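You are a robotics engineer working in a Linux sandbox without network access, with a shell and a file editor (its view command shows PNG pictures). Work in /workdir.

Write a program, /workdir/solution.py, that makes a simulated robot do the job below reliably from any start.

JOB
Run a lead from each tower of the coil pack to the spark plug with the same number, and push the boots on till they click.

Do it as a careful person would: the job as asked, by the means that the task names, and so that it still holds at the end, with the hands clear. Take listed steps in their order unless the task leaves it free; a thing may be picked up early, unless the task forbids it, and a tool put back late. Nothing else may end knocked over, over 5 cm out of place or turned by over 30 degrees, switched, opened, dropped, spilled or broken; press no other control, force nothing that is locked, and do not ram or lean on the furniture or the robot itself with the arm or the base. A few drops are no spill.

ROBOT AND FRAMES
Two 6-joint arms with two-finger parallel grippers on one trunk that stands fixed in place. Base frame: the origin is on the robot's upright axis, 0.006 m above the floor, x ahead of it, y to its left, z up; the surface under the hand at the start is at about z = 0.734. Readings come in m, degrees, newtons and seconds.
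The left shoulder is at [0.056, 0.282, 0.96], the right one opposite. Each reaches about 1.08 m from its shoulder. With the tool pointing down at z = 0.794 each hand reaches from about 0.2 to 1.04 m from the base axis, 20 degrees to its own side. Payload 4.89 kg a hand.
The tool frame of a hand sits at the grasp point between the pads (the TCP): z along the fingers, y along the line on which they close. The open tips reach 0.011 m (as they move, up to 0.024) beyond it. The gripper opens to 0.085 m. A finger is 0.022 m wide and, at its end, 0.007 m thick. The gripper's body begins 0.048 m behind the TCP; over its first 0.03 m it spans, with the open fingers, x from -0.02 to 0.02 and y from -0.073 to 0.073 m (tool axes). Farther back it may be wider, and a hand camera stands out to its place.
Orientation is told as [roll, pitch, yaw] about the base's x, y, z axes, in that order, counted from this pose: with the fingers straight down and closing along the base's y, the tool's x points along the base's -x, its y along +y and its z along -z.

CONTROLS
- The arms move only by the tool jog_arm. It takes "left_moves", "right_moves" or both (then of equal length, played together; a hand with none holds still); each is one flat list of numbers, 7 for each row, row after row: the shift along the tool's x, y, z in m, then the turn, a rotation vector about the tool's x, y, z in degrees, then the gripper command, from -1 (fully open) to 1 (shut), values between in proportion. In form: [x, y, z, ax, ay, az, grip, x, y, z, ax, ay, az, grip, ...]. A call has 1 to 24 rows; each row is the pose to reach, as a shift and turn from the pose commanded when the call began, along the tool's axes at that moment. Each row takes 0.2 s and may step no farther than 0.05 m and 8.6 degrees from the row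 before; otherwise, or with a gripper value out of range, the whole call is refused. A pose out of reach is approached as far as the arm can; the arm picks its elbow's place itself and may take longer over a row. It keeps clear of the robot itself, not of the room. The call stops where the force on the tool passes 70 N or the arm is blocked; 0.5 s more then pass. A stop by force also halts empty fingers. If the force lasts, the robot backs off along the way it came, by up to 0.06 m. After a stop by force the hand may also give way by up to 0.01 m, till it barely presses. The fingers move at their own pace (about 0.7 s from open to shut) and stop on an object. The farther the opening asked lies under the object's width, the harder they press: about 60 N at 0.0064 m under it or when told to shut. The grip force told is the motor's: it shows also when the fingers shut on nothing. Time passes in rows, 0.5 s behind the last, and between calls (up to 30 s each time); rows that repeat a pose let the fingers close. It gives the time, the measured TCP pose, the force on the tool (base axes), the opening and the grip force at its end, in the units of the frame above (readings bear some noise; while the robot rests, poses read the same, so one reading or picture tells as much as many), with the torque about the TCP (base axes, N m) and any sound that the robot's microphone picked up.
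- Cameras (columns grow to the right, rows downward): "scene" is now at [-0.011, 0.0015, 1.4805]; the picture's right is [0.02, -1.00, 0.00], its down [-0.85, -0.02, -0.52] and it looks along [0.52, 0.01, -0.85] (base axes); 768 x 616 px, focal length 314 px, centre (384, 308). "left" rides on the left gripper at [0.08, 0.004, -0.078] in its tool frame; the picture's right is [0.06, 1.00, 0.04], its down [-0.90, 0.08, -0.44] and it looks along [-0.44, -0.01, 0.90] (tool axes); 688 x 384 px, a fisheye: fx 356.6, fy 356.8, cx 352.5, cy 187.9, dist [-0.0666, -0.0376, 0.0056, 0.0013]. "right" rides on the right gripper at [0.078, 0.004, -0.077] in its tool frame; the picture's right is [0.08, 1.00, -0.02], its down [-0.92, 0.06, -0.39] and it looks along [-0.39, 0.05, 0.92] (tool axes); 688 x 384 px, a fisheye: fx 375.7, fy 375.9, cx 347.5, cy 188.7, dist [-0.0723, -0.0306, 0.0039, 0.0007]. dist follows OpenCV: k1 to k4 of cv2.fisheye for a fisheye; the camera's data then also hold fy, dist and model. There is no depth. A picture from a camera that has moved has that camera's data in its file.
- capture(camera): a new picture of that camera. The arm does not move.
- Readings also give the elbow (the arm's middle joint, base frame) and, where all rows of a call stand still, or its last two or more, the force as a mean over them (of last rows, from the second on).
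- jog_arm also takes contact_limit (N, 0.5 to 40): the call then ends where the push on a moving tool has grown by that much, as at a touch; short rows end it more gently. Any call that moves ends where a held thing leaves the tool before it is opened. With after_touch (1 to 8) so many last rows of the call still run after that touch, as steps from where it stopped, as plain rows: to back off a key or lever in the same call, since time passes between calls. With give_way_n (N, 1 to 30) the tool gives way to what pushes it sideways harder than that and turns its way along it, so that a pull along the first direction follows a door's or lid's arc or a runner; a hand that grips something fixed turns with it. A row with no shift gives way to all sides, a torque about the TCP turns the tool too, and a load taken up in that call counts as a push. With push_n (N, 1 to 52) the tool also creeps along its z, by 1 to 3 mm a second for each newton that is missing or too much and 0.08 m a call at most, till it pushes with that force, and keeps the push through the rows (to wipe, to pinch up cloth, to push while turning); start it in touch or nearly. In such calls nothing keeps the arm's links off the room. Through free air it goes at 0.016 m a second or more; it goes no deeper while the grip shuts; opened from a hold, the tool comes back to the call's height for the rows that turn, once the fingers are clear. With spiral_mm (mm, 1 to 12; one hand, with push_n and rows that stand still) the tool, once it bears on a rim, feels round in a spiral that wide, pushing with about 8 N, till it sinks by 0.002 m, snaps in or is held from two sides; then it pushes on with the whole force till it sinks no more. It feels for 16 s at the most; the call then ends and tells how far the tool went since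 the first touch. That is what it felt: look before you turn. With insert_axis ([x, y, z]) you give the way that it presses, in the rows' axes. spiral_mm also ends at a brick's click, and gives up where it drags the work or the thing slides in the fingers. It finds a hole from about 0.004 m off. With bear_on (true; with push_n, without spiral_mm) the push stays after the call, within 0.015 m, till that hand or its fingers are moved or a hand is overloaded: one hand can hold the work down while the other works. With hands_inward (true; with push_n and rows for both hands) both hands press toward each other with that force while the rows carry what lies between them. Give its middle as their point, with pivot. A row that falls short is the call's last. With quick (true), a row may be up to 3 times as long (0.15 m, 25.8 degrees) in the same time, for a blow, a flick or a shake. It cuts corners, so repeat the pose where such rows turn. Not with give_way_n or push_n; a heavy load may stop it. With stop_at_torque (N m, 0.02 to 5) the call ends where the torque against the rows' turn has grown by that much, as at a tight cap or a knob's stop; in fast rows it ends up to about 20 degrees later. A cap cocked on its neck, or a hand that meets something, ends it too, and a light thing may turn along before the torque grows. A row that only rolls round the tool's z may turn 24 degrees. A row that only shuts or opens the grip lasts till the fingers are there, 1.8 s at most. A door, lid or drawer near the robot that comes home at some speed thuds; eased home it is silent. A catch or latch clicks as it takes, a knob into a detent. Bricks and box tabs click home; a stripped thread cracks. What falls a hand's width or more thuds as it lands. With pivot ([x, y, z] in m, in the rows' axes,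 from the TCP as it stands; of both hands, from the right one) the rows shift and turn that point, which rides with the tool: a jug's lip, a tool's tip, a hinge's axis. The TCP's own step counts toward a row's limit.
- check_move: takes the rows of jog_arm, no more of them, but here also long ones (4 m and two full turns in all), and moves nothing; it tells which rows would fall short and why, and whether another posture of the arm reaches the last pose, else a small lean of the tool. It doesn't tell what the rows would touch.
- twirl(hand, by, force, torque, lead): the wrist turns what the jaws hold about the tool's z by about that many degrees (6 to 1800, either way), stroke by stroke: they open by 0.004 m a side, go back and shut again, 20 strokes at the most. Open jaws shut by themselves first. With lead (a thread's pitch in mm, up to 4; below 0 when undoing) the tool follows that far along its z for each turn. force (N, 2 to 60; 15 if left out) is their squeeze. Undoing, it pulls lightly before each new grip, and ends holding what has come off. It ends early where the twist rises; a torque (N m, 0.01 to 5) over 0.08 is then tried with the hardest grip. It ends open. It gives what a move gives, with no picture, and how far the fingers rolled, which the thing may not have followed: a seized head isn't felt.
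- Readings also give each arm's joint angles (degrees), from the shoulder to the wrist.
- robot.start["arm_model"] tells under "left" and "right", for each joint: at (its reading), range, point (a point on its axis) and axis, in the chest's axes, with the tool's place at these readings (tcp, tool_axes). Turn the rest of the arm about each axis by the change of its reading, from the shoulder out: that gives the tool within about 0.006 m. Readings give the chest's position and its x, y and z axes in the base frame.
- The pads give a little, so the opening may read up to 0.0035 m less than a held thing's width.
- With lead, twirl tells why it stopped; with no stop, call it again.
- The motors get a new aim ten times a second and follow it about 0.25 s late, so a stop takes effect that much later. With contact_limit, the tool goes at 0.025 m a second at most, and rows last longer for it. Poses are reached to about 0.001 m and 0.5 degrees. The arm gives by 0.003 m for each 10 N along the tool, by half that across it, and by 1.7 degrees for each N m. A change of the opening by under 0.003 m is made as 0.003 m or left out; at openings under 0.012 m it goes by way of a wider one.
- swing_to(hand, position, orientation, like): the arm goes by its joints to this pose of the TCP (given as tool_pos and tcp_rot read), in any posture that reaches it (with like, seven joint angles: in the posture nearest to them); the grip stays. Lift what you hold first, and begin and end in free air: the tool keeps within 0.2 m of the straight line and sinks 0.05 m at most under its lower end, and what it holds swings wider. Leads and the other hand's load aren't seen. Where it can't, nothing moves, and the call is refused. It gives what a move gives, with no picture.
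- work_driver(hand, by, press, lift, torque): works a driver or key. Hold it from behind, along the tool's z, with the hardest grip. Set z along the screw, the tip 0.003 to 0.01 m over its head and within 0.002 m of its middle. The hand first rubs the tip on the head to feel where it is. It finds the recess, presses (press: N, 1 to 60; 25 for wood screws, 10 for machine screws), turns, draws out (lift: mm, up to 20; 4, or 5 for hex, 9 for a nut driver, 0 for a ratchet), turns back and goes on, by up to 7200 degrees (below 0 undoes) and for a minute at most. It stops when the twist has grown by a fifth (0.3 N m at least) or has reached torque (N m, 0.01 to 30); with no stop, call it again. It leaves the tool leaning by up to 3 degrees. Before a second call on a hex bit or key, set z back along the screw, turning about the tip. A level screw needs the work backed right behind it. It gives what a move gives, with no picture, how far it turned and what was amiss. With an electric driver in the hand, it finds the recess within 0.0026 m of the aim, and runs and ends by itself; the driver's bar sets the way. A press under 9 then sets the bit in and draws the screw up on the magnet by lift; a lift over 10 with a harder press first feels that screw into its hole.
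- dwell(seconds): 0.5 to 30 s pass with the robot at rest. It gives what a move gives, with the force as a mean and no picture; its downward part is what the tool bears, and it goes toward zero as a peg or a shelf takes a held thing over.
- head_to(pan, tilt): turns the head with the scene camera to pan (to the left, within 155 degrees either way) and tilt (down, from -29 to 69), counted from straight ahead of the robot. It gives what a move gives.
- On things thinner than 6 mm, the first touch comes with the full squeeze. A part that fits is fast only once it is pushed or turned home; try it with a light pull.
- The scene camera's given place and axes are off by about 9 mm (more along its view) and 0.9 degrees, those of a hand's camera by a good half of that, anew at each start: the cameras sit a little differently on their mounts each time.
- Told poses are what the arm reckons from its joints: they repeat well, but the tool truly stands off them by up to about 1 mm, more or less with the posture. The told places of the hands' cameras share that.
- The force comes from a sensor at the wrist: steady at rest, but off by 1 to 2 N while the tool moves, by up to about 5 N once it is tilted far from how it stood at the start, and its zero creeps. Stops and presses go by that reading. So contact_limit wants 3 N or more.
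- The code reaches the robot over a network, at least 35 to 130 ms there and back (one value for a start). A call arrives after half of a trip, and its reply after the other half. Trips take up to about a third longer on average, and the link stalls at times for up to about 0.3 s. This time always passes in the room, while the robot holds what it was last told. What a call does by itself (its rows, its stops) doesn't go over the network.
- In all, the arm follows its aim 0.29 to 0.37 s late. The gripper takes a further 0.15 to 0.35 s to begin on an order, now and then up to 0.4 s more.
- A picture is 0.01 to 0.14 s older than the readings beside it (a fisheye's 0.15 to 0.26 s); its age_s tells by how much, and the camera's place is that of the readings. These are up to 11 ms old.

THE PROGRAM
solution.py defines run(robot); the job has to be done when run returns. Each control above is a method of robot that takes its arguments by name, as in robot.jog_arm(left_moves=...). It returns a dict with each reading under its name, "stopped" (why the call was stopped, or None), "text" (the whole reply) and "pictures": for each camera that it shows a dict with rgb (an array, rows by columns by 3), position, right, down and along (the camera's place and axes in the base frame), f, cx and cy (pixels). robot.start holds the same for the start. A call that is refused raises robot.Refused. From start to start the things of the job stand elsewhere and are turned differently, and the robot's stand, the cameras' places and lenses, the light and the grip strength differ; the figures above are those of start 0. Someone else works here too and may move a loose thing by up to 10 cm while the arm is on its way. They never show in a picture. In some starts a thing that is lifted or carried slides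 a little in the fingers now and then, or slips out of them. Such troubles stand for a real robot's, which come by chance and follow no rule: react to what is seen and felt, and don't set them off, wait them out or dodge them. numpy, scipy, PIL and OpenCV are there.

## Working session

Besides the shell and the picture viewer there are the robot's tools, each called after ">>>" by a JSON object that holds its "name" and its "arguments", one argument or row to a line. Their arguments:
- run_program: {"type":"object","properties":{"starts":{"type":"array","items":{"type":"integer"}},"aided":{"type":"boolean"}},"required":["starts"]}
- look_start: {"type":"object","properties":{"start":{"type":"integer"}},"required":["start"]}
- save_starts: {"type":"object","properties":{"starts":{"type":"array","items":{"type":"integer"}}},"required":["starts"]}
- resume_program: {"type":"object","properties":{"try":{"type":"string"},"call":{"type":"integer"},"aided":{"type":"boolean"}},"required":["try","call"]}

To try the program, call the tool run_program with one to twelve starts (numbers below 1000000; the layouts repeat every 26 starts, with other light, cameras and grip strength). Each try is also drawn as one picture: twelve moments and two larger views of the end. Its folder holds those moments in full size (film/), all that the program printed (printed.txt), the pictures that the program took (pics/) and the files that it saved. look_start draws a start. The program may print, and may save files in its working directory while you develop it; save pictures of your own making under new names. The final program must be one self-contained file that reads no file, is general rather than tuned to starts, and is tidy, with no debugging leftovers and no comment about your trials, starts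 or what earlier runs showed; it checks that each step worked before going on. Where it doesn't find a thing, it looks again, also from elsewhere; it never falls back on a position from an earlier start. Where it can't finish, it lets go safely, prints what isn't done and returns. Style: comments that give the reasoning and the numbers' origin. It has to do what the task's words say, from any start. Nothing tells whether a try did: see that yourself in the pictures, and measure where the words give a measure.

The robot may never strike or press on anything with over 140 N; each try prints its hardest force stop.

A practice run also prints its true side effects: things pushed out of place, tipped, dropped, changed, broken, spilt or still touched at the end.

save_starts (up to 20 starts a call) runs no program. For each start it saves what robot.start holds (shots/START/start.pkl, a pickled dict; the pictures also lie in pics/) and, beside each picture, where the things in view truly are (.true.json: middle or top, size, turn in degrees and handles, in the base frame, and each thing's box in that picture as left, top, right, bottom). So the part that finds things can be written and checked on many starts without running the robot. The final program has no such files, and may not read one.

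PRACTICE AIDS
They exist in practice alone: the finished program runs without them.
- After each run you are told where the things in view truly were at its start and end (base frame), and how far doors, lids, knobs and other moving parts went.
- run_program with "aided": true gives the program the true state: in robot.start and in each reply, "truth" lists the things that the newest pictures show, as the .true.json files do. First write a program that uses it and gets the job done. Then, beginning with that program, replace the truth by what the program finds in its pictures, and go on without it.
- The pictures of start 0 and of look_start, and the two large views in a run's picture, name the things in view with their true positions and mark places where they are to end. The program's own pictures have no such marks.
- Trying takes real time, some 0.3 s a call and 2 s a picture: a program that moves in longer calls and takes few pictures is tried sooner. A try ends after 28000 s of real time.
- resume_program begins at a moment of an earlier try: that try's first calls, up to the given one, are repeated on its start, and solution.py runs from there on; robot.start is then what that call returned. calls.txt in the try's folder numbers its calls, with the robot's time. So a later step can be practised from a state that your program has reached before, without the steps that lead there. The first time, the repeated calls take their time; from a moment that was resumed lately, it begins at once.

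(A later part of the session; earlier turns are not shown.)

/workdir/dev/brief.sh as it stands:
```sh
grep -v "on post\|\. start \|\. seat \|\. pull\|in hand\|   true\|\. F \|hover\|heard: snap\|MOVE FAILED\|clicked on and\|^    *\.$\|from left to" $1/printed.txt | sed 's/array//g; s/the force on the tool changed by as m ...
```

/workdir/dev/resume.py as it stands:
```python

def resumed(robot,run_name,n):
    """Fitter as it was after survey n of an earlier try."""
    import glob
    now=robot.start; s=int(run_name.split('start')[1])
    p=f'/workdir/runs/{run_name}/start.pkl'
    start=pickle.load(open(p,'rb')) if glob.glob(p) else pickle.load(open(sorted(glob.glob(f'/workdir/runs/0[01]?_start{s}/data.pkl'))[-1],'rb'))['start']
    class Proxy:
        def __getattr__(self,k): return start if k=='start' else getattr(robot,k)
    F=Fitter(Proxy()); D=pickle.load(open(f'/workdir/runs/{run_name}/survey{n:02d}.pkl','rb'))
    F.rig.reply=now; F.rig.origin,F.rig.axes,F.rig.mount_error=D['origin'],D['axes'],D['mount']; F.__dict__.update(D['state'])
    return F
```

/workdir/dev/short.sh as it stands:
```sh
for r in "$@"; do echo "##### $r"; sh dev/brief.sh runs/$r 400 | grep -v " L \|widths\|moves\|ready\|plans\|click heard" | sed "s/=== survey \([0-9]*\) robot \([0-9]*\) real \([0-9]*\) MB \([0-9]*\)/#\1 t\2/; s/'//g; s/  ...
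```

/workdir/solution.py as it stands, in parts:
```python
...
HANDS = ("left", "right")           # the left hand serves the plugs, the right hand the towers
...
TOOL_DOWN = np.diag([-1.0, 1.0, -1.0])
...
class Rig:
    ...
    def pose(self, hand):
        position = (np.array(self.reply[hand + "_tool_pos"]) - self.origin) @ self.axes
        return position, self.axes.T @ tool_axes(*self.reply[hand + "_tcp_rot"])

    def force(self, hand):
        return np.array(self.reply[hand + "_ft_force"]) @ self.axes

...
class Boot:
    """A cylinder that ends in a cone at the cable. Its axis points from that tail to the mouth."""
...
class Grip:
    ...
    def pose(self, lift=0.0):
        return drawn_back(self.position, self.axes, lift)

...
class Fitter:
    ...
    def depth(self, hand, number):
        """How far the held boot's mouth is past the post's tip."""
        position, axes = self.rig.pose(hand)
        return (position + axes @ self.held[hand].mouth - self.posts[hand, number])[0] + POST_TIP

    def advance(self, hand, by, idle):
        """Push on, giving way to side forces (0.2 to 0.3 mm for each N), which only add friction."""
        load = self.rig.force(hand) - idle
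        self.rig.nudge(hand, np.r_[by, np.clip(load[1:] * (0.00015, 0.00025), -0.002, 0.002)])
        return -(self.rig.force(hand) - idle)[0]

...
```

>>> {"name": "run_program", "arguments": {
  "starts": [113,49,26,56,62,63,64,44]
}}

```text
start 113: the program ran to its end; ended at 763 s after 562 calls; force stops 0; side effects: none; picture: runs/024_start113/film.png
truly, at the start (base frame, m): plug lead middle [0.224, 0.161, 0.737]; lead boot middle [0.227, 0.416, 0.757], turned 127.0 degrees; lead boot middle [0.325, -0.07, 0.754], turned 38.0 degrees; plug lead middle [0.379, -0.061, 0.751]; lead boot middle [0.32, 0.197, 0.754], turned -166.0 degrees; lead boot middle [0.431, -0.321, 0.754], turned -179.0 degrees; plug lead middle [0.399, 0.014, 0.754]; lead boot middle [0.423, 0.278, 0.754], turned 170.0 degrees; lead boot middle [0.413, -0.25, 0.763], turned 19.0 degrees; plug lead middle [0.519, -0.028, 0.75]; lead boot middle [0.53, 0.156, 0.754], turned -11.0 degrees; lead boot middle [0.551, -0.21, 0.754], turned -163.0 degrees; lead chart middle [0.792, -0.169, 0.877], turned -82.0 degrees
truly, at the end (base frame, m): plug lead middle [0.411, 0.092, 0.795]; lead boot middle [0.494, 0.292, 0.805], turned 72.0 degrees; lead boot middle [0.511, -0.087, 0.805], turned -71.0 degrees; plug lead middle [0.404, 0.017, 0.791]; lead boot middle [0.498, 0.212, 0.805], turned 94.0 degrees; lead boot middle [0.515, -0.167, 0.805], turned 92.0 degrees; plug lead middle [0.399, -0.047, 0.792]; lead boot middle [0.502, 0.132, 0.805], turned 93.0 degrees; lead boot middle [0.517, -0.207, 0.805], turned 92.0 degrees; plug lead middle [0.419, -0.045, 0.793]; lead boot middle [0.505, 0.052, 0.805], turned -86.0 degrees; lead boot middle [0.513,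 -0.128, 0.805], turned -112.0 degrees
                                                                                                                                                                                                                                                                                                                                                                                                                                                                                                                                                                                                                                                                                                                                                                                                                                                                                                                                                                                                                                                                                                                                                                                                                                                                                                                                                                                                                                                                                                                                                                                                                                                                                                                                                                                                                                                                                                                                                                                                                                                                                                                                                                                                                                                                                                                                                                                                                                                         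                                                                                                                                         .

start 49: the program crashed; ended at 129 s after 82 calls; force stops 0; side effects: none; picture: runs/024_start49/film.png
truly, at the start (base frame, m): plug lead middle [0.334, -0.063, 0.741]; lead boot middle [0.333, 0.203, 0.745], turned -167.0 degrees; lead boot middle [0.32, -0.328, 0.745], turned -4.0 degrees; plug lead middle [0.492, -0.128, 0.741]; lead boot middle [0.427, 0.126, 0.745], turned -166.0 degrees; lead boot middle [0.494, -0.388, 0.745], turned -12.0 degrees; plug lead middle [0.369, 0.033, 0.745]; lead boot middle [0.438, 0.26, 0.745], turned -154.0 degrees; lead boot middle [0.34, -0.224, 0.746], turned 1.0 degrees; plug lead middle [0.463, -0.135, 0.742]; lead boot middle [0.502, 0.04, 0.746], turned 180.0 degrees; lead boot middle [0.418, -0.311, 0.745], turned -16.0 degrees; lead chart middle [0.78, -0.402, 0.863], turned -102.0 degrees
truly, at the end (base frame, m): plug lead middle [0.334, -0.063, 0.741]; lead boot middle [0.333, 0.203, 0.745], turned -154.0 degrees; lead boot middle [0.32, -0.328, 0.745], turned -5.0 degrees; plug lead middle [0.493, -0.128, 0.742]; lead boot middle [0.429, 0.127, 0.745], turned -164.0 degrees; lead boot middle [0.496, -0.388, 0.745], turned -12.0 degrees; plug lead middle [0.444, 0.201, 0.752]; lead boot middle [0.431, 0.428, 0.745], turned -142.0 degrees; lead boot middle [0.568, -0.006, 0.749], turned 25.0 degrees; plug lead middle [0.463, -0.135, 0.742]; lead boot middle [0.502, 0.04, 0.746], turned 159.0 degrees; lead boot middle [0.418, -0.312, 0.745], turned -17.0 degrees
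                                                                                                                                                                                                                                                                                                                                                                                                                                                                                                                                                                                                                                                                                                                                                                                                                                                                                                                                                                                                                                                              .
Traceback (most recent call last):
  File "solution.py", line 1913, in run
    try: _run(robot)
         ~~~~^^^^^^^
  File "solution.py", line 1851, in run
    fitter.work()
    ~~~~~~~~~~~^^
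  File "solution.py", line 1839, in work
    searches = 0 if self.next_step(scene, impatient=idle_rounds >= 13) else searches + 1
                    ~~~~~~~~~~~~~~^^^^^^^^^^^^^^^^^^^^^^^^^^^^^^^^^^^^
  File "solution.py", line 1820, in next_step
    step = scene.next_step(impatient)
  File "solution.py", line 1313, in next_step
    for cost, step in self.moves_of(lead, self.covered if lead is goal else zone,
                      ~~~~~~~~~~~~~^^^^^^^^^^^^^^^^^^^^^^^^^^^^^^^^^^^^^^^^^^^^^^
  File "solution.py", line 1283, in moves_of
    cost, poses = self.room_for(lead.whole(), hold, zone, spared)
                  ~~~~~~~~~~~~~^^^^^^^^^^^^^^^^^^^^^^^^^^^^^^^^^^
  File "solution.py", line 1231, in room_for
    yaws = {hand: heading(SIDE[hand] * (lead.line[k] - lead.line[k + SIDE[hand] * inward]))
                                                       ~~~~~~~~~^^^^^^^^^^^^^^^^^^^^^^^^^
IndexError: index 46 is out of bounds for axis 0 with size 45

start 26: the program ran to its end; ended at 842 s after 630 calls; force stops 0; side effects: none; picture: runs/024_start26/film.png
truly, at the start (base frame, m): plug lead middle [0.219, -0.092, 0.736]; lead boot middle [0.226, 0.168, 0.744], turned 9.0 degrees; lead boot middle [0.277, -0.349, 0.743], turned -162.0 degrees; plug lead middle [0.393, -0.041, 0.739]; lead boot middle [0.352, 0.221, 0.743], turned 15.0 degrees; lead boot middle [0.408, -0.306, 0.743], turned -2.0 degrees; plug lead middle [0.327, 0.087, 0.739]; lead boot middle [0.277, 0.343, 0.743], turned -159.0 degrees; lead boot middle [0.304, -0.175, 0.743], turned -14.0 degrees; plug lead middle [0.452, 0.084, 0.739]; lead boot middle [0.428, 0.264, 0.743], turned -12.0 degrees; lead boot middle [0.515, -0.086, 0.743], turned 16.0 degrees; lead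 chart middle [0.755, -0.308, 0.86], turned -85.0 degrees
truly, at the end (base frame, m): plug lead middle [0.386, 0.02, 0.781]; lead boot middle [0.487, 0.209, 0.794], turned 62.0 degrees; lead boot middle [0.48, -0.171, 0.794], turned -177.0 degrees; plug lead middle [0.372, -0.12, 0.772]; lead boot middle [0.484, 0.049, 0.794], turned -23.0 degrees; lead boot middle [0.478, -0.291, 0.794], turned -102.0 degrees; plug lead middle [0.384, -0.059, 0.785]; lead boot middle [0.486, 0.129, 0.794], turned 104.0 degrees; lead boot middle [0.479, -0.251, 0.794], turned -110.0 degrees; plug lead middle [0.391, -0.126, 0.78]; lead boot middle [0.483, -0.031, 0.794], turned 82.0 degrees; lead boot middle [0.479, -0.211, 0.794], turned 96.0 degrees
                                                                                                                                                                                                                                                                                                                                                                                                                                                                                                                                                                                                                                                                                                                                                                                                                                                                                                                                                                                                                                                                                                                                                                                                                                                                                                                                                                                                                                                                                                                                                                                                                                                                                                                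                                                                                                                                                                                                                                                                                                                                                                                                                                                                                                                                                                                                                                                                                                                                                                                                                                                                                  .

start 56: the program ran to its end; ended at 732 s after 566 calls; force stops 0; side effects: none; picture: runs/024_start56/film.png
truly, at the start (base frame, m): plug lead middle [0.496, 0.117, 0.748]; lead boot middle [0.567, 0.366, 0.75], turned 151.0 degrees; lead boot middle [0.379, -0.114, 0.752], turned -96.0 degrees; plug lead middle [0.451, -0.037, 0.746]; lead boot middle [0.499, 0.224, 0.75], turned 169.0 degrees; lead boot middle [0.402, -0.297, 0.75], turned -7.0 degrees; plug lead middle [0.511, -0.113, 0.746]; lead boot middle [0.612, 0.125, 0.75], turned 141.0 degrees; lead boot middle [0.51, -0.367, 0.75], turned -167.0 degrees; plug lead middle [0.644, -0.224, 0.746]; lead boot middle [0.646, -0.041, 0.75], turned -176.0 degrees; lead boot middle [0.602, -0.403, 0.75], turned -20.0 degrees; lead chart middle [0.821, -0.446, 0.87], turned -98.0 degrees
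truly, at the end (base frame, m): plug lead middle [0.526, -0.08, 0.786]; lead boot middle [0.646, 0.097, 0.801], turned 81.0 degrees; lead boot middle [0.595, -0.279, 0.802], turned 78.0 degrees; plug lead middle [0.535, 0.0, 0.789]; lead boot middle [0.656, 0.176, 0.802], turned 96.0 degrees; lead boot middle [0.606, -0.2, 0.801], turned 131.0 degrees; plug lead middle [0.505, -0.139, 0.776]; lead boot middle [0.635, 0.018, 0.801], turned 75.0 degrees; lead boot middle [0.59, -0.319, 0.801], turned 162.0 degrees; plug lead middle [0.521, -0.14, 0.794]; lead boot middle [0.624, -0.062, 0.802], turned 155.0 degrees; lead boot middle [0.6, -0.24, 0.802], turned -96.0 degrees
                                                                                                                                                                                                                                                                                                                                                                                                                                                                                                                                                                                                                                                                                                                                                                                                                                                                                                                                                                                                                                                                                                                                                                                                                                                                                                                                                                                                                                                                                                                                                                                                                                                                                                                                                                                    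                                                                                                                                                                                                                                                                                                                                                                                                                                                                                                                                                                                                                                                                                                                                                                                                              .

start 62: the program ran to its end; ended at 869 s after 678 calls; force stops 0; side effects: none; picture: runs/024_start62/film.png
truly, at the start (base frame, m): plug lead middle [0.457, 0.113, 0.747]; lead boot middle [0.343, 0.34, 0.752], turned -140.0 degrees; lead boot middle [0.454, -0.142, 0.752], turned -17.0 degrees; plug lead middle [0.609, 0.006, 0.747]; lead boot middle [0.545, 0.259, 0.752], turned -158.0 degrees; lead boot middle [0.579, -0.25, 0.752], turned -21.0 degrees; plug lead middle [0.498, 0.217, 0.747]; lead boot middle [0.442, 0.478, 0.752], turned -166.0 degrees; lead boot middle [0.535, -0.046, 0.752], turned 7.0 degrees; plug lead middle [0.608, 0.059, 0.75]; lead boot middle [0.6, 0.245, 0.752], turned -7.0 degrees; lead boot middle [0.648, -0.122, 0.752], turned -160.0 degrees
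truly, at the end (base frame, m): plug lead middle [0.514, 0.138, 0.79]; lead boot middle [0.574, 0.344, 0.802], turned 98.0 degrees; lead boot middle [0.648, -0.028, 0.802], turned 77.0 degrees; plug lead middle [0.53, 0.059, 0.787]; lead boot middle [0.589, 0.266, 0.802], turned -77.0 degrees; lead boot middle [0.663, -0.106, 0.802], turned -79.0 degrees; plug lead middle [0.531, -0.002, 0.778]; lead boot middle [0.605, 0.187, 0.802], turned 59.0 degrees; lead boot middle [0.671, -0.146, 0.802], turned -89.0 degrees; plug lead middle [0.546, 0.003, 0.796]; lead boot middle [0.62, 0.109, 0.803], turned -146.0 degrees; lead boot middle [0.655, -0.067, 0.803], turned -1.0 degrees
                                                                                                                                                                                                                                                                                                                                                                                                                                                                                                                                                                                                                                                                                                                                                                                                                                                                                                                                                                                                                                                                                                                                                                                                                                                                                                                                                                                                                                                                                                                                                                                                                                                                                                                                                                               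                                                                                                                                                                                                                                                                                                                                                                                                                                                                                                                                                                                                                                                                                                                                                                                                                   .

start 63: the program ran to its end; ended at 743 s after 547 calls; force stops 0; side effects: none; picture: runs/024_start63/film.png
truly, at the start (base frame, m): plug lead middle [0.449, -0.071, 0.741]; lead boot middle [0.396, 0.176, 0.746], turned 21.0 degrees; lead boot middle [0.445, -0.334, 0.745], turned 177.0 degrees; plug lead middle [0.494, -0.161, 0.741]; lead boot middle [0.522, 0.101, 0.745], turned -10.0 degrees; lead boot middle [0.522, -0.423, 0.745], turned 66.0 degrees; plug lead middle [0.621, 0.073, 0.741]; lead boot middle [0.561, 0.333, 0.745], turned -168.0 degrees; lead boot middle [0.679, -0.186, 0.745], turned 15.0 degrees; plug lead middle [0.586, 0.067, 0.744]; lead boot middle [0.631, 0.247, 0.745], turned -18.0 degrees; lead boot middle [0.547, -0.116, 0.745], turned 173.0 degrees; lead chart middle [1.0, -0.315, 0.871], turned -81.0 degrees
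truly, at the end (base frame, m): plug lead middle [0.584, -0.087, 0.786]; lead boot middle [0.652, 0.117, 0.796], turned -80.0 degrees; lead boot middle [0.706, -0.258, 0.796], turned -93.0 degrees; plug lead middle [0.569, -0.006, 0.782]; lead boot middle [0.64, 0.196, 0.796], turned -11.0 degrees; lead boot middle [0.691, -0.179, 0.796], turned -85.0 degrees; plug lead middle [0.58, -0.146, 0.773]; lead boot middle [0.663, 0.038, 0.796], turned 98.0 degrees; lead boot middle [0.712, -0.298, 0.796], turned -121.0 degrees; plug lead middle [0.595, -0.144, 0.789]; lead boot middle [0.674, -0.041, 0.796], turned -81.0 degrees; lead boot middle [0.698, -0.219, 0.796], turned 67.0 degrees
                                                                                                                                                                                                                                                                                                                                                                                                                                                                                                                                                                                                                                                                                                                                                                                                                                                                                                                                                                                                                                                                                                                                                                                                                                                                                                                                                                                                                                                                                                                                                                                                                                                                                                                                                                        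                                                                                                                                                                                                                                                                                                                                                                                                                                                                                                                                                                                                                                                                                                                                                                                                                          .

start 64: the program ran to its end; ended at 637 s after 487 calls; force stops 0; side effects: none; picture: runs/024_start64/film.png
truly, at the start (base frame, m): plug lead middle [0.391, 0.018, 0.743]; lead boot middle [0.463, 0.273, 0.747], turned -19.0 degrees; lead boot middle [0.367, -0.244, 0.747], turned 180.0 degrees; plug lead middle [0.498, -0.175, 0.745]; lead boot middle [0.617, 0.061, 0.747], turned -35.0 degrees; lead boot middle [0.431, -0.429, 0.747], turned 175.0 degrees; plug lead middle [0.521, 0.054, 0.746]; lead boot middle [0.523, 0.319, 0.747], turned 174.0 degrees; lead boot middle [0.54, -0.211, 0.749], turned -32.0 degrees; plug lead middle [0.579, -0.01, 0.748]; lead boot middle [0.594, 0.172, 0.747], turned -6.0 degrees; lead boot middle [0.603, -0.193, 0.747], turned -175.0 degrees; lead chart middle [0.828, -0.37, 0.879], turned -96.0 degrees
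truly, at the end (base frame, m): plug lead middle [0.501, -0.012, 0.791]; lead boot middle [0.624, 0.163, 0.798], turned -101.0 degrees; lead boot middle [0.573, -0.213, 0.798], turned 22.0 degrees; plug lead middle [0.472, -0.151, 0.777]; lead boot middle [0.603, 0.005, 0.798], turned -98.0 degrees; lead boot middle [0.557, -0.332, 0.798], turned -98.0 degrees; plug lead middle [0.491, -0.091, 0.783]; lead boot middle [0.613, 0.084, 0.798], turned 62.0 degrees; lead boot middle [0.562, -0.292, 0.798], turned -130.0 degrees; plug lead middle [0.49, -0.147, 0.789]; lead boot middle [0.592, -0.075, 0.798], turned -97.0 degrees; lead boot middle [0.568, -0.253, 0.798], turned -97.0 degrees
                                                                                                                                                                                                                                                                                                                                                                                                                                                                                                                                                                                                                                                                                                                                                                                                                                                                                                                                                                                                                                                                                                                                                                                                                                                                                                                                                                                                                                                                                                                                                                                                                                                                                                                                                                      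                                                                                                                                                                                                                                                                                                                                                                                                                                                                                                                                                                                                                                                                                                                                                                                                                            .

start 44: the program ran to its end; ended at 627 s after 500 calls; force stops 0; side effects: none; picture: runs/024_start44/film.png
truly, at the start (base frame, m): plug lead middle [0.387, -0.039, 0.74]; lead boot middle [0.446, 0.219, 0.744], turned 156.0 degrees; lead boot middle [0.376, -0.303, 0.744], turned -176.0 degrees; plug lead middle [0.451, -0.145, 0.74]; lead boot middle [0.469, 0.12, 0.744], turned 176.0 degrees; lead boot middle [0.391, -0.402, 0.744], turned -25.0 degrees; plug lead middle [0.545, -0.276, 0.74]; lead boot middle [0.492, -0.028, 0.744], turned -153.0 degrees; lead boot middle [0.465, -0.513, 0.744], turned -39.0 degrees; plug lead middle [0.613, -0.105, 0.741]; lead boot middle [0.617, 0.083, 0.745], turned 159.0 degrees; lead boot middle [0.634, -0.291, 0.745], turned 18.0 degrees
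truly, at the end (base frame, m): plug lead middle [0.483, -0.217, 0.785]; lead boot middle [0.607, -0.036, 0.795], turned -174.0 degrees; lead boot middle [0.562, -0.413, 0.795], turned 150.0 degrees; plug lead middle [0.468, -0.272, 0.774]; lead boot middle [0.598, -0.115, 0.795], turned -100.0 degrees; lead boot middle [0.557, -0.452, 0.795], turned 76.0 degrees; plug lead middle [0.497, -0.134, 0.783]; lead boot middle [0.617, 0.043, 0.795], turned 83.0 degrees; lead boot middle [0.571, -0.333, 0.795], turned 78.0 degrees; plug lead middle [0.485, -0.281, 0.787]; lead boot middle [0.588, -0.195, 0.795], turned 83.0 degrees; lead boot middle [0.567, -0.373, 0.795], turned 83.0 degrees
                                                                                                                                                                                                                                                                                                                                                                                                                                                                                                                                                                                                                                                                                                                                                                                                                                                                                                                                                                                                                                                                                                                                                                                                                                                                                                                                                                                                                                                                                                                                                                                                                                                                                                                                                                      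                                                                                                                                                                                                                                                                                                                                                                                                                                                                                                                                                                                                                                                                                                                                                                                                                            .
```

```bash
cd /workdir && sed -i 's|s/0\\././g|s/\\([^0-9]\\)0\\./\\1./g|' dev/short.sh && W=260 sh dev/short.sh $(ls runs | grep ^024) | sed 's/ None shift left/ sh/; s/ shift right//; s/step //'
```

```text
##### 024_start113
#0 t36 hoist 2 [r [-.232 -.235 .009] -52 [] B] [[-.074 -.554] -75]
#1 t126 drag 3 [r [-.041 -.216 .004] -80 [9 0 0] c] [[-.174 -.216] -80]
#2 t181 carry 2 [l [-.243 -.047 .01] 103 [] B r [-.069 -.552 .009] -72 [] B] [[-.252 -.076] 98 [-.178 -.604] -82]
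#3 t245 carry 1 [l [-.09 -.025 .01] 65 [-18 0 0] B r [-.117 -.384 .009] -72 [] B] [[-.13 -.123] 99 [-.074 -.478] -82] REPLY 279.4 stopped in row 11 left hand: CONTACT [] [left [-.1316 -.123 .0307] [.2 1.9 .] .0179 right [-.0753 -.4801 .0296] [.4 -2.2 .6] 
#4 t303 carry 0 [l [-.118 .11 .009] 77 [] B r [-.152 -.418 .019] -86 [] B] [[-.194 .082] 98 [-.12 -.442] -83] REPLY 337.2 stopped in row 11 right hand: CONTACT [] [left [-.1941 .0827 .0326] [.1 .1 -1.3] .0179 right [-.12 -.4415 .034] [-.3 -.9 1.9] .0179]
#5 t360 fit 2 [l [-.124 -.121 .01] 96 [] B r [-.074 -.492 .009] -78 [] B] sh -.6 -.2 sl 1 27 28.0; sr 1 18 28.6;
#6 t458 fit 0 [l [-.193 .085 .009] 105 [] B r [-.124 -.443 .019] -86 [] B] sh .2 .2 sl 1 24 28.9; sr 1 23 27.7;
#7 t558 fit 1 [l [-.26 -.078 .009] 92 [] B r [-.183 -.606 .009] -81 [] B] sh -.4 -.2 sl 1 17 28.6; sr 1 25 28.1;
#8 t657 fit 0 [l [-.239 -.005 .01] 110 [] B r [-.181 -.532 .009] -87 [] B] sh -.2 .0 sl 1 26 28.5; sr 1 51 28.9;
#9 t762 done: all four leads are clicked on at both ends 

##### 024_start26
#0 t36 carry 1 [l [-.306 .075 .01] 73 [] B r [-.245 -.444 .009] -71 [-18 0 0] B] [[-.141 .141] 86 [-.171 -.381] -95]
#1 t106 carry 3 [l [-.259 .252 .009] 112 [18 0 0] B r [-.222 -.269 .009] -102 [] B] [[-.249 -.128] 98 [-.182 -.646] -82]
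#2 t177 carry 0 [l [-.106 .176 .009] 82 [] B r [-.067 -.076 .004] -69 [9 10 0] c] [[-.158 .356] 74 [-.232 .107] -92] REPLY 191.8 stopped in row 11 left hand: CONTACT [] [left [-.1058 .1757 .0292] [1.1 .1 2.] .0252 right [-.0698 -.0816 .0278] [-.3 -.4 .9] 
#3 t210 drag 0 [l [-.112 .13 .008] 82 [] c] [[-.17 .13] 82] REPLY 236.6 stopped in row 6 left hand: CONTACT [] [left [-.1692 .1309 .042] [.2 .1 1.5] .0057]
#4 t259 hoist 1 [l [-.173 .176 .013] 94 [] B] [[-.221 .162] 86]
#5 t331 fit 2 [l [-.223 .162 .009] 81 [] B r [-.189 -.205 .009] -89 [] B] sh .0 -.2 sl 1 34 30.3; sr 1 58 29.9;
#6 t442 carry 1 [l [-.14 .152 .009] 85 [] B r [-.178 -.381 .009] -100 [] B] [[-.226 -.056] 98 [-.151 -.584] -83]
#7 t505 fit 0 [l [-.181 .13 .009] 110 [] B r [-.115 -.398 .009] -90 [] B] sh -.2 -.2 sl 1 60 30.9; sr 1 38 28.9;
#8 t618 fit 0 [l [-.224 -.056 .009] 96 [] B r [-.152 -.585 .009] -84 [] B] sh .0 -.2 sl 1 37 30.6; sr 1 58 29.4;
#9 t731 fit 0 [l [-.254 -.129 .009] 100 [] B r [-.183 -.659 .009] -81 [] B] sh .0 -.4 sl 1 33 30.0; sr 1 58 29.3;
#10 t842 done: all four leads are clicked on at both ends 

##### 024_start44
#0 t36 drag 3 [l [-.053 .16 .01] 104 [-18 0 0] B] [[-.176 .159] 104]
#1 t96 hoist 1 [l [-.171 .161 .01] 121 [] B] [[-.211 .36] 119]
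#2 t167 carry 2 [l [-.211 .36 .01] 118 [] B r [-.075 .007 .01] -73 [9 10 0] B] [[-.142 -.09] 82 [-.198 -.467] -97]
#3 t242 fit 2 [l [-.14 -.091 .011] 85 [] B r [-.192 -.464 .01] -98 [] B] sh .0 -.2 sl 1 32 27.8; sr 1 30 28.6;
#4 t337 fit 1 [l [-.21 .18 .009] 98 [] B r [-.219 -.35 .01] -107 [] B] sh -.2 .0 sl 1 34 29.7; sr 1 25 28.4;
#5 t430 fit 0 [l [-.164 .035 .009] 123 [] B r [-.134 -.453 .01] -123 [] B] sh -.2 .0 sl 1 26 29.0; sr 1 31 28.5;
#6 t532 fit 0 [l [-.238 .276 .009] 74 [] B r [-.245 -.254 .01] -79 [] B] sh -.2 -.2 sl 1 28 29.4; sr 1 40 28.9;
#7 t627 done: all four leads are clicked on at both ends 

##### 024_start49
#0 t35 hoist 3 [l [-.23 .19 .009] 127 [] B] [[-.269 .354] 136]

##### 024_start56
#0 t35 carry 1 [l [-.083 .064 .009] 63 [-18 0 0] B r [-.118 -.44 .009] -70 [] B] [[-.131 .153] 82 [-.196 -.353] -98]
#1 t100 drag 0 [r [-.023 -.464 .01] 77 [] B] [[-.17 -.464] 77]
#2 t153 carry 0 [l [-.057 -.172 .005] 64 [-4 0 0] c r [-.171 -.464 .009] -106 [] B] [[-.132 -.163] 88 [-.13 -.476] -90] REPLY 172.4 stopped in row 7 right hand: the held thing left the tool; the commanded pose is now the measured one [] [left [-.0925 -.17
#3 t229 fit 0 [l [-.116 .174 .009] 77 [] B r [-.196 -.352 .009] -98 [] B] sh .0 .4 sl 1 24 29.4; sr 1 18 30.6;
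#4 t322 carry 0 [l [-.217 .198 .009] 84 [] B r [-.235 -.174 .013] -88 [] B] [[-.27 .356] 90 [-.27 -.016] -90] REPLY 339.6 stopped in row 11 right hand: CONTACT [] [left [-.2171 .1982 .0261] [-.3 -.3 .1] .0252 right [-.2352 -.1751 .0315] [.3 -.3 1.5] .0248
#5 t382 fit 2 [l [-.16 .297 .008] 65 [] B r [-.281 -.208 .01] -122 [] B] sh .0 -.4 sl 1 19 29.9; sr 1 24 30.1;
#6 t476 fit 0 [l [-.207 .148 .009] 87 [] B r [-.235 -.386 .009] -93 [] B] sh -.2 -.2 sl 1 21 29.3; sr 1 24 30.2;
#7 t566 fit 0 [l [-.265 .357 .008] 89 [] B r [-.267 -.017 .009] -91 [] B] None REPLY 587.1 stopped in row 10 left hand: the held thing left the tool; the commanded pose is now the measured one [heard: thud] [left [-.2342 .2193 .1168] [-.9 .5 .3] .0 right 
#8 t643 fit 0 [l [-.224 -.084 .009] 89 [] B r [-.22 -.458 .009] -90 [] B] sh -.2 .0 sl 1 20 29.2; sr 1 22 30.0;
#9 t732 done: all four leads are clicked on at both ends 

##### 024_start62
#0 t35 drag 0 [l [-.057 -.051 .008] -98 [9 20 -15] c] [[-.176 -.056] -113] REPLY 59.5 stopped in row 11 left hand: CONTACT [] [left [-.0647 -.0582 .0342] [.3 .5 1.8] .0221] MISS [left]
#1 t78 drag 0 [r [-.06 -.214 .004] -86 [] c] [[-.17 -.214] -86] REPLY 93.5 stopped in row 10 right hand: CONTACT [] [right [-.0604 -.2139 .0308] [-.2 -.2 2.1] .0157] MISS [right]
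#2 t111 drag 0 [l [-.058 -.076 .004] 90 [-9 0 0] c] [[-.174 -.076] 90] REPLY 127.2 stopped in row 11 left hand: CONTACT [] [left [-.0621 -.0758 .032] [.6 -.1 2.4] .0163] MISS [left]
#3 t144 drag 0 [r [-.062 -.234 .004] 90 [-9 10 0] c] [[-.174 -.23] 90] REPLY 161.5 stopped in row 11 right hand: CONTACT [] [right [-.0661 -.2287 .0335] [.4 .9 1.3] .0157] MISS [right]
#4 t179 drag 0 [r [-.064 -.193 .004] -92 [4 0 0] c] [[-.172 -.193] -92] REPLY 195.8 stopped in row 11 right hand: CONTACT [] [right [-.0657 -.1925 .0316] [-.3 .3 1.] .0163] MISS [right]
#5 t213 drag 0 [r [-.06 -.17 .004] -101 [9 10 0] c] [[-.175 -.174] -101] REPLY 230.7 stopped in row 11 right hand: CONTACT [] [right [-.0652 -.1742 .0339] [-.2 -.9 2.4] .016] MISS [right]
#6 t248 drag 0 [l [-.046 .019 .011] -100 [18 20 -15] B] [[-.18 .015] -115] REPLY 278.8 stopped in row 10 left hand: CONTACT [] [left [-.1809 .0146 .0326] [.8 .9 .7] .0189]
#7 t301 carry 0 [l [-.169 -.022 .009] 83 [] c r [-.091 -.333 .011] -65 [9 0 15] B] [[-.276 .042] 90 [-.279 -.28] -75]
#8 t363 carry 1 [l [-.092 .053 .01] 101 [0 0 15] B r [-.156 -.469 .009] -107 [] B] [[-.254 -.07] 113 [-.181 -.59] -82]
#9 t426 carry 2 [l [-.152 .278 .01] 94 [] B r [-.16 -.211 .01] -94 [] c] [[-.206 .294] 97 [-.137 -.19] -78]
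#10 t480 fit 2 [l [-.206 .295 .01] 97 [] B r [-.13 -.236 .009] -79 [] B] sh .0 -.2 sl 1 26 28.3; sr 1 25 27.0;
#11 t575 fit 2 [l [-.255 -.063 .01] 117 [] B r [-.184 -.584 .009] -89 [] B] sh -.2 .2 sl 1 57 27.8; sr 1 46 27.4;
#12 t680 fit 1 [l [-.277 .166 .009] 117 [] B r [-.258 -.337 .009] -114 [] B] sh -.4 .0 sl 1 19 28.3; sr 1 28 27.8;
#13 t773 fit 0 [l [-.273 .089 .009] 85 [] B r [-.275 -.284 .009] -83 [] B] sh -.2 .0 sl 1 27 28.3; sr 1 37 27.6;
#14 t869 done: all four leads are clicked on at both ends 

##### 024_start63
#0 t37 carry 3 [l [-.049 .172 .01] 65 [-18 10 0] B r [-.184 -.178 .009] -107 [] B] [[-.23 -.273] 110 [-.094 -.626] -70]
#1 t124 carry 2 [l [-.106 .267 .01] 95 [] B r [-.068 -.215 .01] -88 [] c] [[-.072 .264] 82 [-.14 -.215] -96]
#2 t182 fit 2 [l [-.071 .265 .009] 82 [] B r [-.145 -.265 .009] -95 [] B] sh -.2 .0 sl 1 29 28.7; sr 1 43 28.5;
#3 t286 hoist 2 [r [-.094 -.625 .009] -72 [] B] [[-.074 -.647] -65]
#4 t356 hoist 2 [r [-.073 -.65 .009] -64 [] B] [[-.172 -.641] -81]
#5 t429 fit 1 [l [-.178 .044 .009] 68 [] B r [-.253 -.477 .009] -86 [] B] sh -.6 -.2 sl 1 35 28.7; sr 0 60 24.9;
#6 t533 fit 1 [l [-.228 -.27 .009] 98 [] B r [-.172 -.641 .009] -81 [] B] sh -.2 .0 sl 1 36 29.2; sr 0 62 26.4;
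#7 t641 fit 0 [l [-.292 .136 .009] 107 [] B r [-.315 -.377 .009] -93 [] B] sh -.4 -.4 sl 1 29 29.2; sr 1 36 28.9;
#8 t742 done: all four leads are clicked on at both ends 

##### 024_start64
#0 t38 carry 3 [l [-.168 .263 .009] 92 [] B r [-.093 -.22 .014] -76 [] c] [[-.167 .166] 86 [-.201 -.322] -89]
#1 t109 carry 0 [l [-.079 .08 .011] 80 [-4 0 0] c r [-.03 -.192 .009] -79 [9 10 -15] c] [[-.187 .247] 88 [-.229 -.029] -114]
#2 t175 carry 0 [l [-.08 -.063 .004] 67 [] c r [-.16 -.494 .009] -88 [] B] [[-.128 -.035] 85 [-.128 -.473] -90]
#3 t236 fit 0 [l [-.118 .059 .009] 81 [] B r [-.128 -.474 .009] -85 [] B] sh -.2 .0 sl 1 21 29.4; sr 1 37 28.3;
#4 t338 fit 0 [l [-.167 .166 .009] 86 [] B r [-.216 -.367 .009] -94 [] B] sh -.4 .0 sl 1 22 29.9; sr 1 41 28.9;
#5 t439 fit 1 [l [-.177 .297 .009] 85 [] B r [-.245 -.07 .009] -114 [] B] sh -.4 -.2 sl 1 26 30.0; sr 1 15 28.7;
#6 t542 fit 0 [l [-.221 .208 .009] 79 [] B r [-.247 -.32 .009] -81 [] B] sh -.4 .0 sl 1 16 30.0; sr 1 22 28.3;
#7 t637 done: all four leads are clicked on at both ends 
```

```bash
cd /workdir && awk '/=== survey 5/,/=== survey 7/' runs/024_start63/printed.txt | grep -v " L \| F \|plans\|pull \|left" | cut -c1-170; awk '/=== survey 7/,/=== survey 8/' runs/024_start63/printed.txt | grep "right" | grep "start\|seat\|in hand" | cut -c1-170
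```

```text
=== survey 5 robot 429 real 720 MB 377
  . step fit 1 [('l', array([-0.178,  0.044,  0.009]), 68, [], True), ('r', array([-0.253, -0.477,  0.009]), -86, [], True)] None
  . hover right [ 0.0002 -0.0003  0.    ] 0.92
  . widths [0.0179, 0.0179] [array([1.1887, 0.5356, 0.8   ]), array([-0.4102, -0.0418,  0.5   ])]
  . in hand right [-0.0006  0.0004  0.0172] [-0.9997 -0.003  -0.0243] 1.004 0.96
  . shift right -0.2
  . start right -1.1 [-0.099   0.0143 -0.2   ] [-0.1 -0.5]
  . start right 3.2 [-0.099   0.0143 -0.2   ] [ 0.4 -0.5]
  . start right 6.8 [-2.2764  0.3287  1.3   ] [ 0.2 -0.4]
  . start right 10.5 [-2.0917  0.9082  1.8   ] [-0.2  0.6]
  . start right 12.6 [-10.1249   0.5526   2.    ] [0.2 0.6]
  . seat right 14.4 [-10.8903  -0.5493   2.7   ]
  . seat right 17.2 [-6.5773 -0.7679 -0.8   ]
  . seat right 19.1 [-10.6923  -0.5779   1.7   ]
  . seat right 19.3 [-16.148    1.5234   1.2   ]
  . seat right 21.1 [-22.1468  -0.1364   4.7   ]
  . seat right 21.2 [-27.4221  -0.284    2.7   ]
  . seat right 21.2 [-34.1565  -2.1406   1.9   ]
  . seat right 22.2 [-38.7919   0.0442   2.3   ]
  . seat right 22.4 [-46.5303  -1.7685   1.4   ]
  . seat right 22.6 [-51.0413  -1.5213   2.6   ]
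  . seat right 23.4 [-56.2737  -1.372    1.4   ]
  . seat right 23.9 [-57.3624  -1.2148   1.8   ]
  . seat right 24.0 [-59.7663  -1.0697   0.1   ]
  . seat right 24.5 [-60.0633  -1.0268   0.1   ]
  . seated right 0 60 24.9 [-0.0847  0.1133 -0.7   ]
  . on post [ 0.     -0.04    0.0597] -0.074 0.9
  . on post [ 0.0008 -0.2604  0.0596] -0.077 0.85
  . on post [ 0.0007 -0.3806  0.0596] -0.073 0.89
  . on post [0.     0.1199 0.0597] -0.073 0.88
=== survey 6 robot 533 real 911 MB 377
  . step fit 1 [('l', array([-0.228, -0.27 ,  0.009]), 98, [], True), ('r', array([-0.172, -0.641,  0.009]), -81, [], True)] None
  . hover right [-0.0001 -0.0003  0.    ] 0.92
  . widths [0.0179, 0.0179] [array([0.5806, 0.5224, 1.    ]), array([-0.6785,  0.199 ,  0.3   ])]
  . in hand right [-0.0002  0.0004  0.0169] [-0.9999 -0.0016 -0.0167] 1.003 0.97
  . shift right 0.0
  . start right -1.2 [ 0.099  -0.0143 -0.1   ] [ 0.2 -1. ]
  . start right 3.2 [-0.0704  0.2122 -0.3   ] [-0.4 -0.7]
  . start right 6.7 [-1.2295  0.5817  0.7   ] [ 0.2 -0.3]
  . start right 10.8 [-0.6235 -0.8193  1.2   ] [0.3 0.3]
  . start right 12.0 [-7.6781  0.7045  2.2   ] [0.  0.4]
  . seat right 13.4 [-12.6025  -1.2114   3.7   ]
  . seat right 16.1 [-10.5944  -1.2993   1.5   ]
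  . seat right 19.2 [-8.8536 -0.4392  0.1   ]
  . seat right 19.4 [-16.8562   0.8173   2.5   ]
  . seat right 20.4 [-20.3653  -0.3936   0.8   ]
  . seat right 20.5 [-29.1618  -0.4369   2.6   ]
  . seat right 21.8 [-30.477   -0.4491   0.8   ]
  . seat right 21.8 [-38.7215  -0.168    2.3   ]
  . seat right 21.9 [-45.9376  -2.5613   3.8   ]
  . seat right 22.5 [-52.8943  -1.7589   3.7   ]
  . seat right 23.5 [-55.7931  -1.5424   2.6   ]
  . seat right 24.2 [-53.838    0.8023  -0.7   ]
  . seat right 24.7 [-59.2154  -1.4524   1.1   ]
  . seat right 25.2 [-59.2297  -1.5514   1.1   ]
  . seat right 25.7 [-57.7408   1.0627  -1.4   ]
  . seat right 25.9 [-61.9162  -1.2645  -0.5   ]
  . seated right 0 62 26.4 [-0.0143 -0.099  -0.4   ]
  . on post [ 0.0008 -0.2604  0.0596] -0.077 0.87
  . on post [ 0.0007 -0.3806  0.0596] -0.073 0.88
  . on post [ 0.0008 -0.3005  0.0596] -0.077 0.88
  . on post [0.     0.1199 0.0597] -0.074 0.9
  . on post [ 0.     -0.04    0.0597] -0.074 0.9
  . on post [ 0.     -0.1199  0.0597] -0.074 0.91
=== survey 7 robot 641 real 1097 MB 377
  . in hand right [0.0001 0.0004 0.0169] [-1.     -0.001  -0.0077] 1.009 0.93
  . start right -1.1 [-0.1418 -0.2826 -0.2   ] [ 0.2 -0. ]
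  . start right 3.0 [ 0.0704 -0.2122 -0.4   ] [-0.4  0.1]
  . start right 7.1 [ 0.2398 -0.4388 -0.4   ] [0.1 0.2]
  . start right 10.6 [-0.6203  1.302   0.3   ] [-0.1  0.3]
  . start right 12.7 [-7.3262 -0.3567  0.8   ] [-0.1  0.2]
  . seat right 14.0 [-9.9963  1.4434  1.4   ]
  . seat right 16.6 [-10.0964   0.7506   1.9   ]
  . seat right 19.5 [-7.8496 -0.4832 -1.    ]
  . seat right 20.3 [-15.2319  -0.5286   2.5   ]
  . seat right 20.3 [-22.3305  -0.0088   2.6   ]
  . seat right 21.8 [-23.263   0.53    1.2  ]
  . seat right 24.3 [-21.5376   0.584    0.6   ]
  . seat right 27.2 [-23.6446   0.6861   0.2   ]
  . seat right 28.9 [-26.5017   0.4924   0.9   ]
  . seat right 28.9 [-36.4186  -1.713    2.6   ]
  . seated right 1 36 28.9 [-4.3009 -1.0966  0.3   ]
```

```bash
cd /workdir && awk '/=== survey 5/,/=== survey 6/' runs/024_start26/printed.txt | grep "right" | grep "start\|seat\|in hand\|heard" | cut -c1-150; grep -h "seated" runs/02[0-4]_*/printed.txt | awk '{print $3,$4,$5,$6}' | sort -k3,3n | awk '{printf "%s%s:%s/%s ", substr($1,1,1),$2,$3,$4}' | tail -c 900
```

```text
  . in hand right [-0.0003  0.0003  0.0172] [-0.9999 -0.0016 -0.0126] 1.008 0.88
  . start right -1.1 [0.0888 0.6018 0.    ] [-0.6 -0.6]
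  . start right 3.0 [-0.0907 -0.5018 -0.1   ] [-0.5 -0.6]
  . start right 6.6 [ 0.0019 -0.1     0.7   ] [-0.5 -0.6]
  . start right 10.9 [-0.1261  1.3979  0.    ] [-0.   0.4]
  . start right 13.1 [-5.4065  0.2992  0.5   ] [0.2 0. ]
  . seat right 14.2 [-9.5077  0.3227  1.4   ]
  . seat right 16.8 [-10.8037   0.0985   1.5   ]
  . seat right 19.4 [-6.9025  0.0713 -1.4   ]
  . seat right 20.7 [-12.5959  -0.335    2.7   ]
  . seat right 20.7 [-19.5929  -0.5656   2.9   ]
  . seat right 22.3 [-20.2871  -0.8786   2.3   ]
  . seat right 22.5 [-28.382   -1.2297   2.    ]
  . seat right 22.5 [-32.9372   1.6859   0.4   ]
  . seat right 22.4 [-40.4818  -1.3554   2.8   ]
  . seat right 22.7 [-46.3274   1.036    3.9   ]
  . seat right 23.2 [-51.5705  -2.0624   2.2   ]
  . seat right 24.1 [-53.9298   1.0942   0.2   ]
  . seat right 24.9 [-55.6258   0.8625   0.2   ]
  . seat right 26.1 [-55.168   -2.2295  -2.7   ]
  . seat right 27.1 [-58.5178   0.4085   0.3   ]
  . seat right 28.1 [-55.8145   0.2589  -0.8   ]
  . REPLY 413.3 None ['heard: snap'] [('right', array([-0.0422, -0.3004,  0.0775]), array([-58.4,   0.6,   0.2]), 0.018)]
  . seat right 29.1 [-58.7178   0.4047   0.2   ]
  . seat right 29.6 [-57.8198   0.5215   0.3   ]
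  . seated right 1 58 29.9 [-3.5956 -0.2671 -0.4   ]
:32/27.8 l1:32/28.7 l1:32/28.8 l1:32/30.2 l1:32/30.6 r1:32/28.3 r1:32/28.6 r1:32/28.8 r1:32/29.1 r1:32/29.1 l1:33/28.8 l1:33/30.0 r1:33/28.0 r1:33/28.5 r1:33/29.3 l1:34/28.4 l1:34/28.5 l1:34/29.7 l1:34/30.3 r1:34/29.9 l1:35/28.7 l1:35/28.9 r1:35/28.4 l1:36/29.2 l1:36/29.5 l1:36/30.3 r1:36/28.9 l1:37/28.9 l1:37/30.6 r1:37/27.6 r1:37/28.3 r1:37/28.7 l1:38/30.5 r1:38/28.6 r1:38/28.9 l1:39/28.7 l1:39/29.6 r1:40/28.8 r1:40/28.9 l1:41/30.1 r1:41/28.7 r1:41/28.9 l1:42/29.1 l1:42/29.7 r1:42/29.6 l1:43/29.7 r1:43/28.5 r1:43/29.7 r1:45/29.5 r1:45/29.6 r1:46/27.4 l1:47/27.6 r1:47/27.9 r1:47/29.0 l1:48/28.8 l1:49/28.1 l1:49/30.4 r1:49/27.4 r1:49/27.6 l1:50/29.7 r0:50/34.6 l1:51/27.6 l1:51/30.7 r1:51/28.9 r1:52/30.0 r1:53/29.1 l1:54/28.0 r1:54/28.7 l1:55/30.0 l1:57/27.8 l1:57/28.0 l1:57/30.5 r1:58/29.3 r1:58/29.4 r1:58/29.9 l1:59/27.8 l1:60/30.9 r0:60/24.9 l1:61/28.4 l0:62/25.7 r0:62/26.4 l1:63/26.8 
```

```bash
cd /workdir && awk '/=== survey 5/,/=== survey 6/' runs/024_start63/printed.txt | grep "heard\|seat left" | tail -5 | cut -c1-120; awk '$2>488 && $2<520' runs/024_start63/calls.txt | awk '{printf "%s:%s ", $1,$2}'
```

```text
  . REPLY 489.1 None ['heard: snap'] [('left', array([-0.0456,  0.1193,  0.0781]), array([-27.1,   0.7,   1.5]), 0.0179)
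  . seat left 28.7 [-27.5904   0.6496   2.    ]
  . seat left 28.7 [-34.9001   1.8061   1.1   ]
plug 1: click heard; the boot stands a pull of 6 N
tower 1: no click heard; the boot stands a pull of 4 N
323:488.1 324:489.1 325:490.1 326:491.5 327:492.4 328:493.4 329:494.8 330:495.8 331:496.7 332:497.7 333:498.7 334:499.7 335:500.7 336:501.6 337:502.6 338:503.6 339:504.6 340:505.6 341:506.5 342:507.5 343:508.5 344:509.9 345:510.9 346:512.2 347:513.8 348:515.2 349:517.0 350:518.1 351:519.5 
```

```bash
cd /workdir && cat > dev/x.py <<'E'
def run(robot):
    F=resumed(robot,'024_start63',5); rig=F.rig; hand='right'; number=1
    rig.opening={h:0.0 for h in HANDS}
    F.held[hand]=Boot(np.array([-0.0006,0.0004,0.0172]),np.array([-0.9997,-0.003,-0.0243]),1.004)
    idle=rig.force(hand)-np.array([-10.1,.55,2.]); print('idle',idle)
    def show(tag):
        p,R=rig.pose(hand); M=np.array(rig.reply[hand+'_moment'])@rig.axes; f=rig.force(hand)-idle
        print(tag,round(F.depth(hand,number)*1e3,1),f.round(1),'rot',Rotation.from_matrix(R@TOOL_DOWN).as_euler('xyz',True).round(2),'M',M.round(2),'Mboot',(M-np.cross(R@F.held[hand].centre,f)).round(2),'yz',((p+R@F.held[hand].centre-F.posts[hand,number])[1:]*1e3).round(1),rig.clicks,rig.reply['stopped'])
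    show('0')
    push=0
    for k in range(26):
        push=F.advance(hand,min(0.0025,(66-push)*0.00015),idle); show(k)
        if rig.clicks or rig.reply['stopped']: break
    print(' '*2500+'.')
E
cat parts/*.py dev/tail.py dev/resume.py dev/x.py > solution.py
```

```text
(no output)
```

>>> {"name": "resume_program", "arguments": {
  "try": "024_start63",
  "call": 329
}}

```text
start 63: the program ran to its end; ended at 514 s after 20 calls; force stops 0; side effects: wj lead2 a is still touched; wj lead2 b is still touched; picture: runs/025_start63/film.png
truly, at the start (base frame, m): plug lead middle [0.449, -0.071, 0.741]; lead boot middle [0.396, 0.176, 0.746], turned 21.0 degrees; lead boot middle [0.445, -0.334, 0.745], turned 177.0 degrees; plug lead middle [0.494, -0.161, 0.741]; lead boot middle [0.522, 0.101, 0.745], turned -10.0 degrees; lead boot middle [0.522, -0.423, 0.745], turned 66.0 degrees; plug lead middle [0.621, 0.073, 0.741]; lead boot middle [0.561, 0.333, 0.745], turned -168.0 degrees; lead boot middle [0.679, -0.186, 0.745], turned 15.0 degrees; plug lead middle [0.586, 0.067, 0.744]; lead boot middle [0.631, 0.247, 0.745], turned -18.0 degrees; lead boot middle [0.547, -0.116, 0.745], turned 173.0 degrees; lead chart middle [1.0, -0.315, 0.871], turned -81.0 degrees
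truly, at the end (base frame, m): plug lead middle [0.443, -0.07, 0.741]; lead boot middle [0.396, 0.176, 0.746], turned 20.0 degrees; lead boot middle [0.446, -0.332, 0.745], turned -175.0 degrees; plug lead middle [0.57, -0.006, 0.785]; lead boot middle [0.64, 0.197, 0.796], turned -160.0 degrees; lead boot middle [0.694, -0.18, 0.797], turned -23.0 degrees; plug lead middle [0.579, -0.147, 0.776]; lead boot middle [0.663, 0.038, 0.796], turned 158.0 degrees; lead boot middle [0.712, -0.298, 0.796], turned -118.0 degrees; plug lead middle [0.57, -0.394, 0.741]; lead boot middle [0.517, -0.216, 0.745], turned 23.0 degrees; lead boot middle [0.624, -0.572, 0.745], turned 33.0 degrees; lead chart middle [1.0, -0.315, 0.871], turned -81.0 degrees
                                                                                                                                                                                                                                                                                                                                                                                                                                                                                                                                                                                                                                                                                                                                                                                                                                                                                                                                                                                                                                                                                                                                                                                                                                                                                                                                                                                                                                                                                                                                                                                                                                                                                                            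                                                                                                                                                                                                                                                                                                                                                                                                                                                                                                                                                                                                                                                                                                                                                                                                                                                                                      .
```

```bash
cd /workdir && d=$(ls -td runs/* | head -1); echo $d; cut -c1-170 $d/printed.txt
```

```text
runs/025_start63
idle [0.1884 0.7801 0.3   ]
0 12.6 [-10.1   0.6   2. ] rot [0.2  1.8  0.18] M [-0.01 -0.04 -0.05] Mboot [-0.02 -0.21 -0.05] yz [-0.1  0.5] 0 None
0 14.4 [-11.9  -0.6   2.6] rot [0.1  1.9  0.08] M [-0.09  0.04 -0.08] Mboot [-0.09 -0.16 -0.09] yz [0.  0.9] 0 None
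1 17.4 [-7.8 -1.3  0.9] rot [0.1  1.8  0.08] M [-0.03 -0.02 -0.1 ] Mboot [-0.01 -0.15 -0.1 ] yz [0.2 0.9] 0 None
2 18.1 [-13.1   1.    0.5] rot [0.2  2.1  0.18] M [-0.04  0.09 -0.05] Mboot [-0.06 -0.14 -0.06] yz [0. 1.] 0 None
3 20.0 [-18.   -0.4   1.2] rot [0.1  2.3  0.18] M [-0.09  0.15 -0.08] Mboot [-0.08 -0.16 -0.09] yz [0.  0.9] 0 None
4 20.0 [-23.4  -1.1   2.9] rot [0.1  2.6  0.18] M [-0.07  0.18 -0.08] Mboot [-0.06 -0.22 -0.09] yz [0. 1.] 0 None
5 21.3 [-25.8  -0.5   1.8] rot [0.1  2.9  0.18] M [-0.    0.27 -0.07] Mboot [ 0.01 -0.17 -0.08] yz [0. 1.] 0 None
6 22.0 [-31.6  -0.8   2.8] rot [0.1  2.8  0.18] M [-0.04  0.16 -0.07] Mboot [-0.03 -0.39 -0.08] yz [0.  1.2] 0 None
7 22.1 [-40.8  -0.4   2.5] rot [0.1  3.   0.18] M [-0.03  0.17 -0.07] Mboot [-0.02 -0.54 -0.09] yz [0.  1.2] 0 None
8 22.3 [-47.2   0.    3.3] rot [0.1  3.3  0.28] M [-0.04  0.25 -0.05] Mboot [-0.05 -0.56 -0.07] yz [-0.   1.2] 0 None
9 22.7 [-51.9  -1.9   2.5] rot [0.1  3.6  0.18] M [-0.05  0.32 -0.08] Mboot [-0.02 -0.57 -0.1 ] yz [-0.   1.3] 0 None
10 23.4 [-56.5  -1.7   0.9] rot [0.1  3.7  0.18] M [-0.03  0.32 -0.07] Mboot [-0.01 -0.65 -0.1 ] yz [-0.   1.2] 0 None
11 23.8 [-61.6  -1.6   2.4] rot [0.1  3.7  0.18] M [-0.03  0.15 -0.08] Mboot [-0.   -0.92 -0.11] yz [0.  1.2] 0 None
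12 24.2 [-59.9   0.9  -0.3] rot [0.2  3.7  0.28] M [ 0.01  0.15 -0.06] Mboot [-0.   -0.88 -0.09] yz [-0.2  1.1] 0 None
13 24.7 [-60.7  -1.4  -0.2] rot [0.1  3.6  0.18] M [-0.03  0.09 -0.08] Mboot [-0.   -0.95 -0.11] yz [-0.2  1. ] 0 None
14 25.0 [-63.2   1.    0.2] rot [0.2  3.6  0.28] M [ 0.    0.08 -0.06] Mboot [-0.02 -1.01 -0.09] yz [0.1 1.1] 0 None
15 25.5 [-63.6  -1.3   0.7] rot [0.1  3.7  0.28] M [-0.03  0.13 -0.07] Mboot [-0.01 -0.97 -0.1 ] yz [0.1 1.1] 0 None
16 25.9 [-61.9  -1.2   0.1] rot [0.1  3.7  0.28] M [-0.03  0.13 -0.07] Mboot [-0.01 -0.94 -0.1 ] yz [0.  1.2] 0 None
17 26.3 [-62.4   1.1  -2.1] rot [0.2  3.7  0.28] M [ 0.01  0.09 -0.07] Mboot [-0.01 -0.98 -0.1 ] yz [-0.   1.2] 0 None
18 27.1 [-63.2   0.9  -0.1] rot [0.2  3.7  0.28] M [ 0.03  0.09 -0.07] Mboot [ 0.02 -1.   -0.1 ] yz [-0.1  1. ] 0 None
  . REPLY 514.4 None ['heard: snap'] [('right', array([-0.0452, -0.261 ,  0.0776]), array([-61.4,   2. ,  -0.3]), 0.0179)]
19 27.6 [-61.6   1.2  -0.6] rot [0.2  3.6  0.28] M [ 0.02  0.13 -0.07] Mboot [-0.   -0.93 -0.1 ] yz [-0.1  0.9] 1 None
                                                                                                                                                                          
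```

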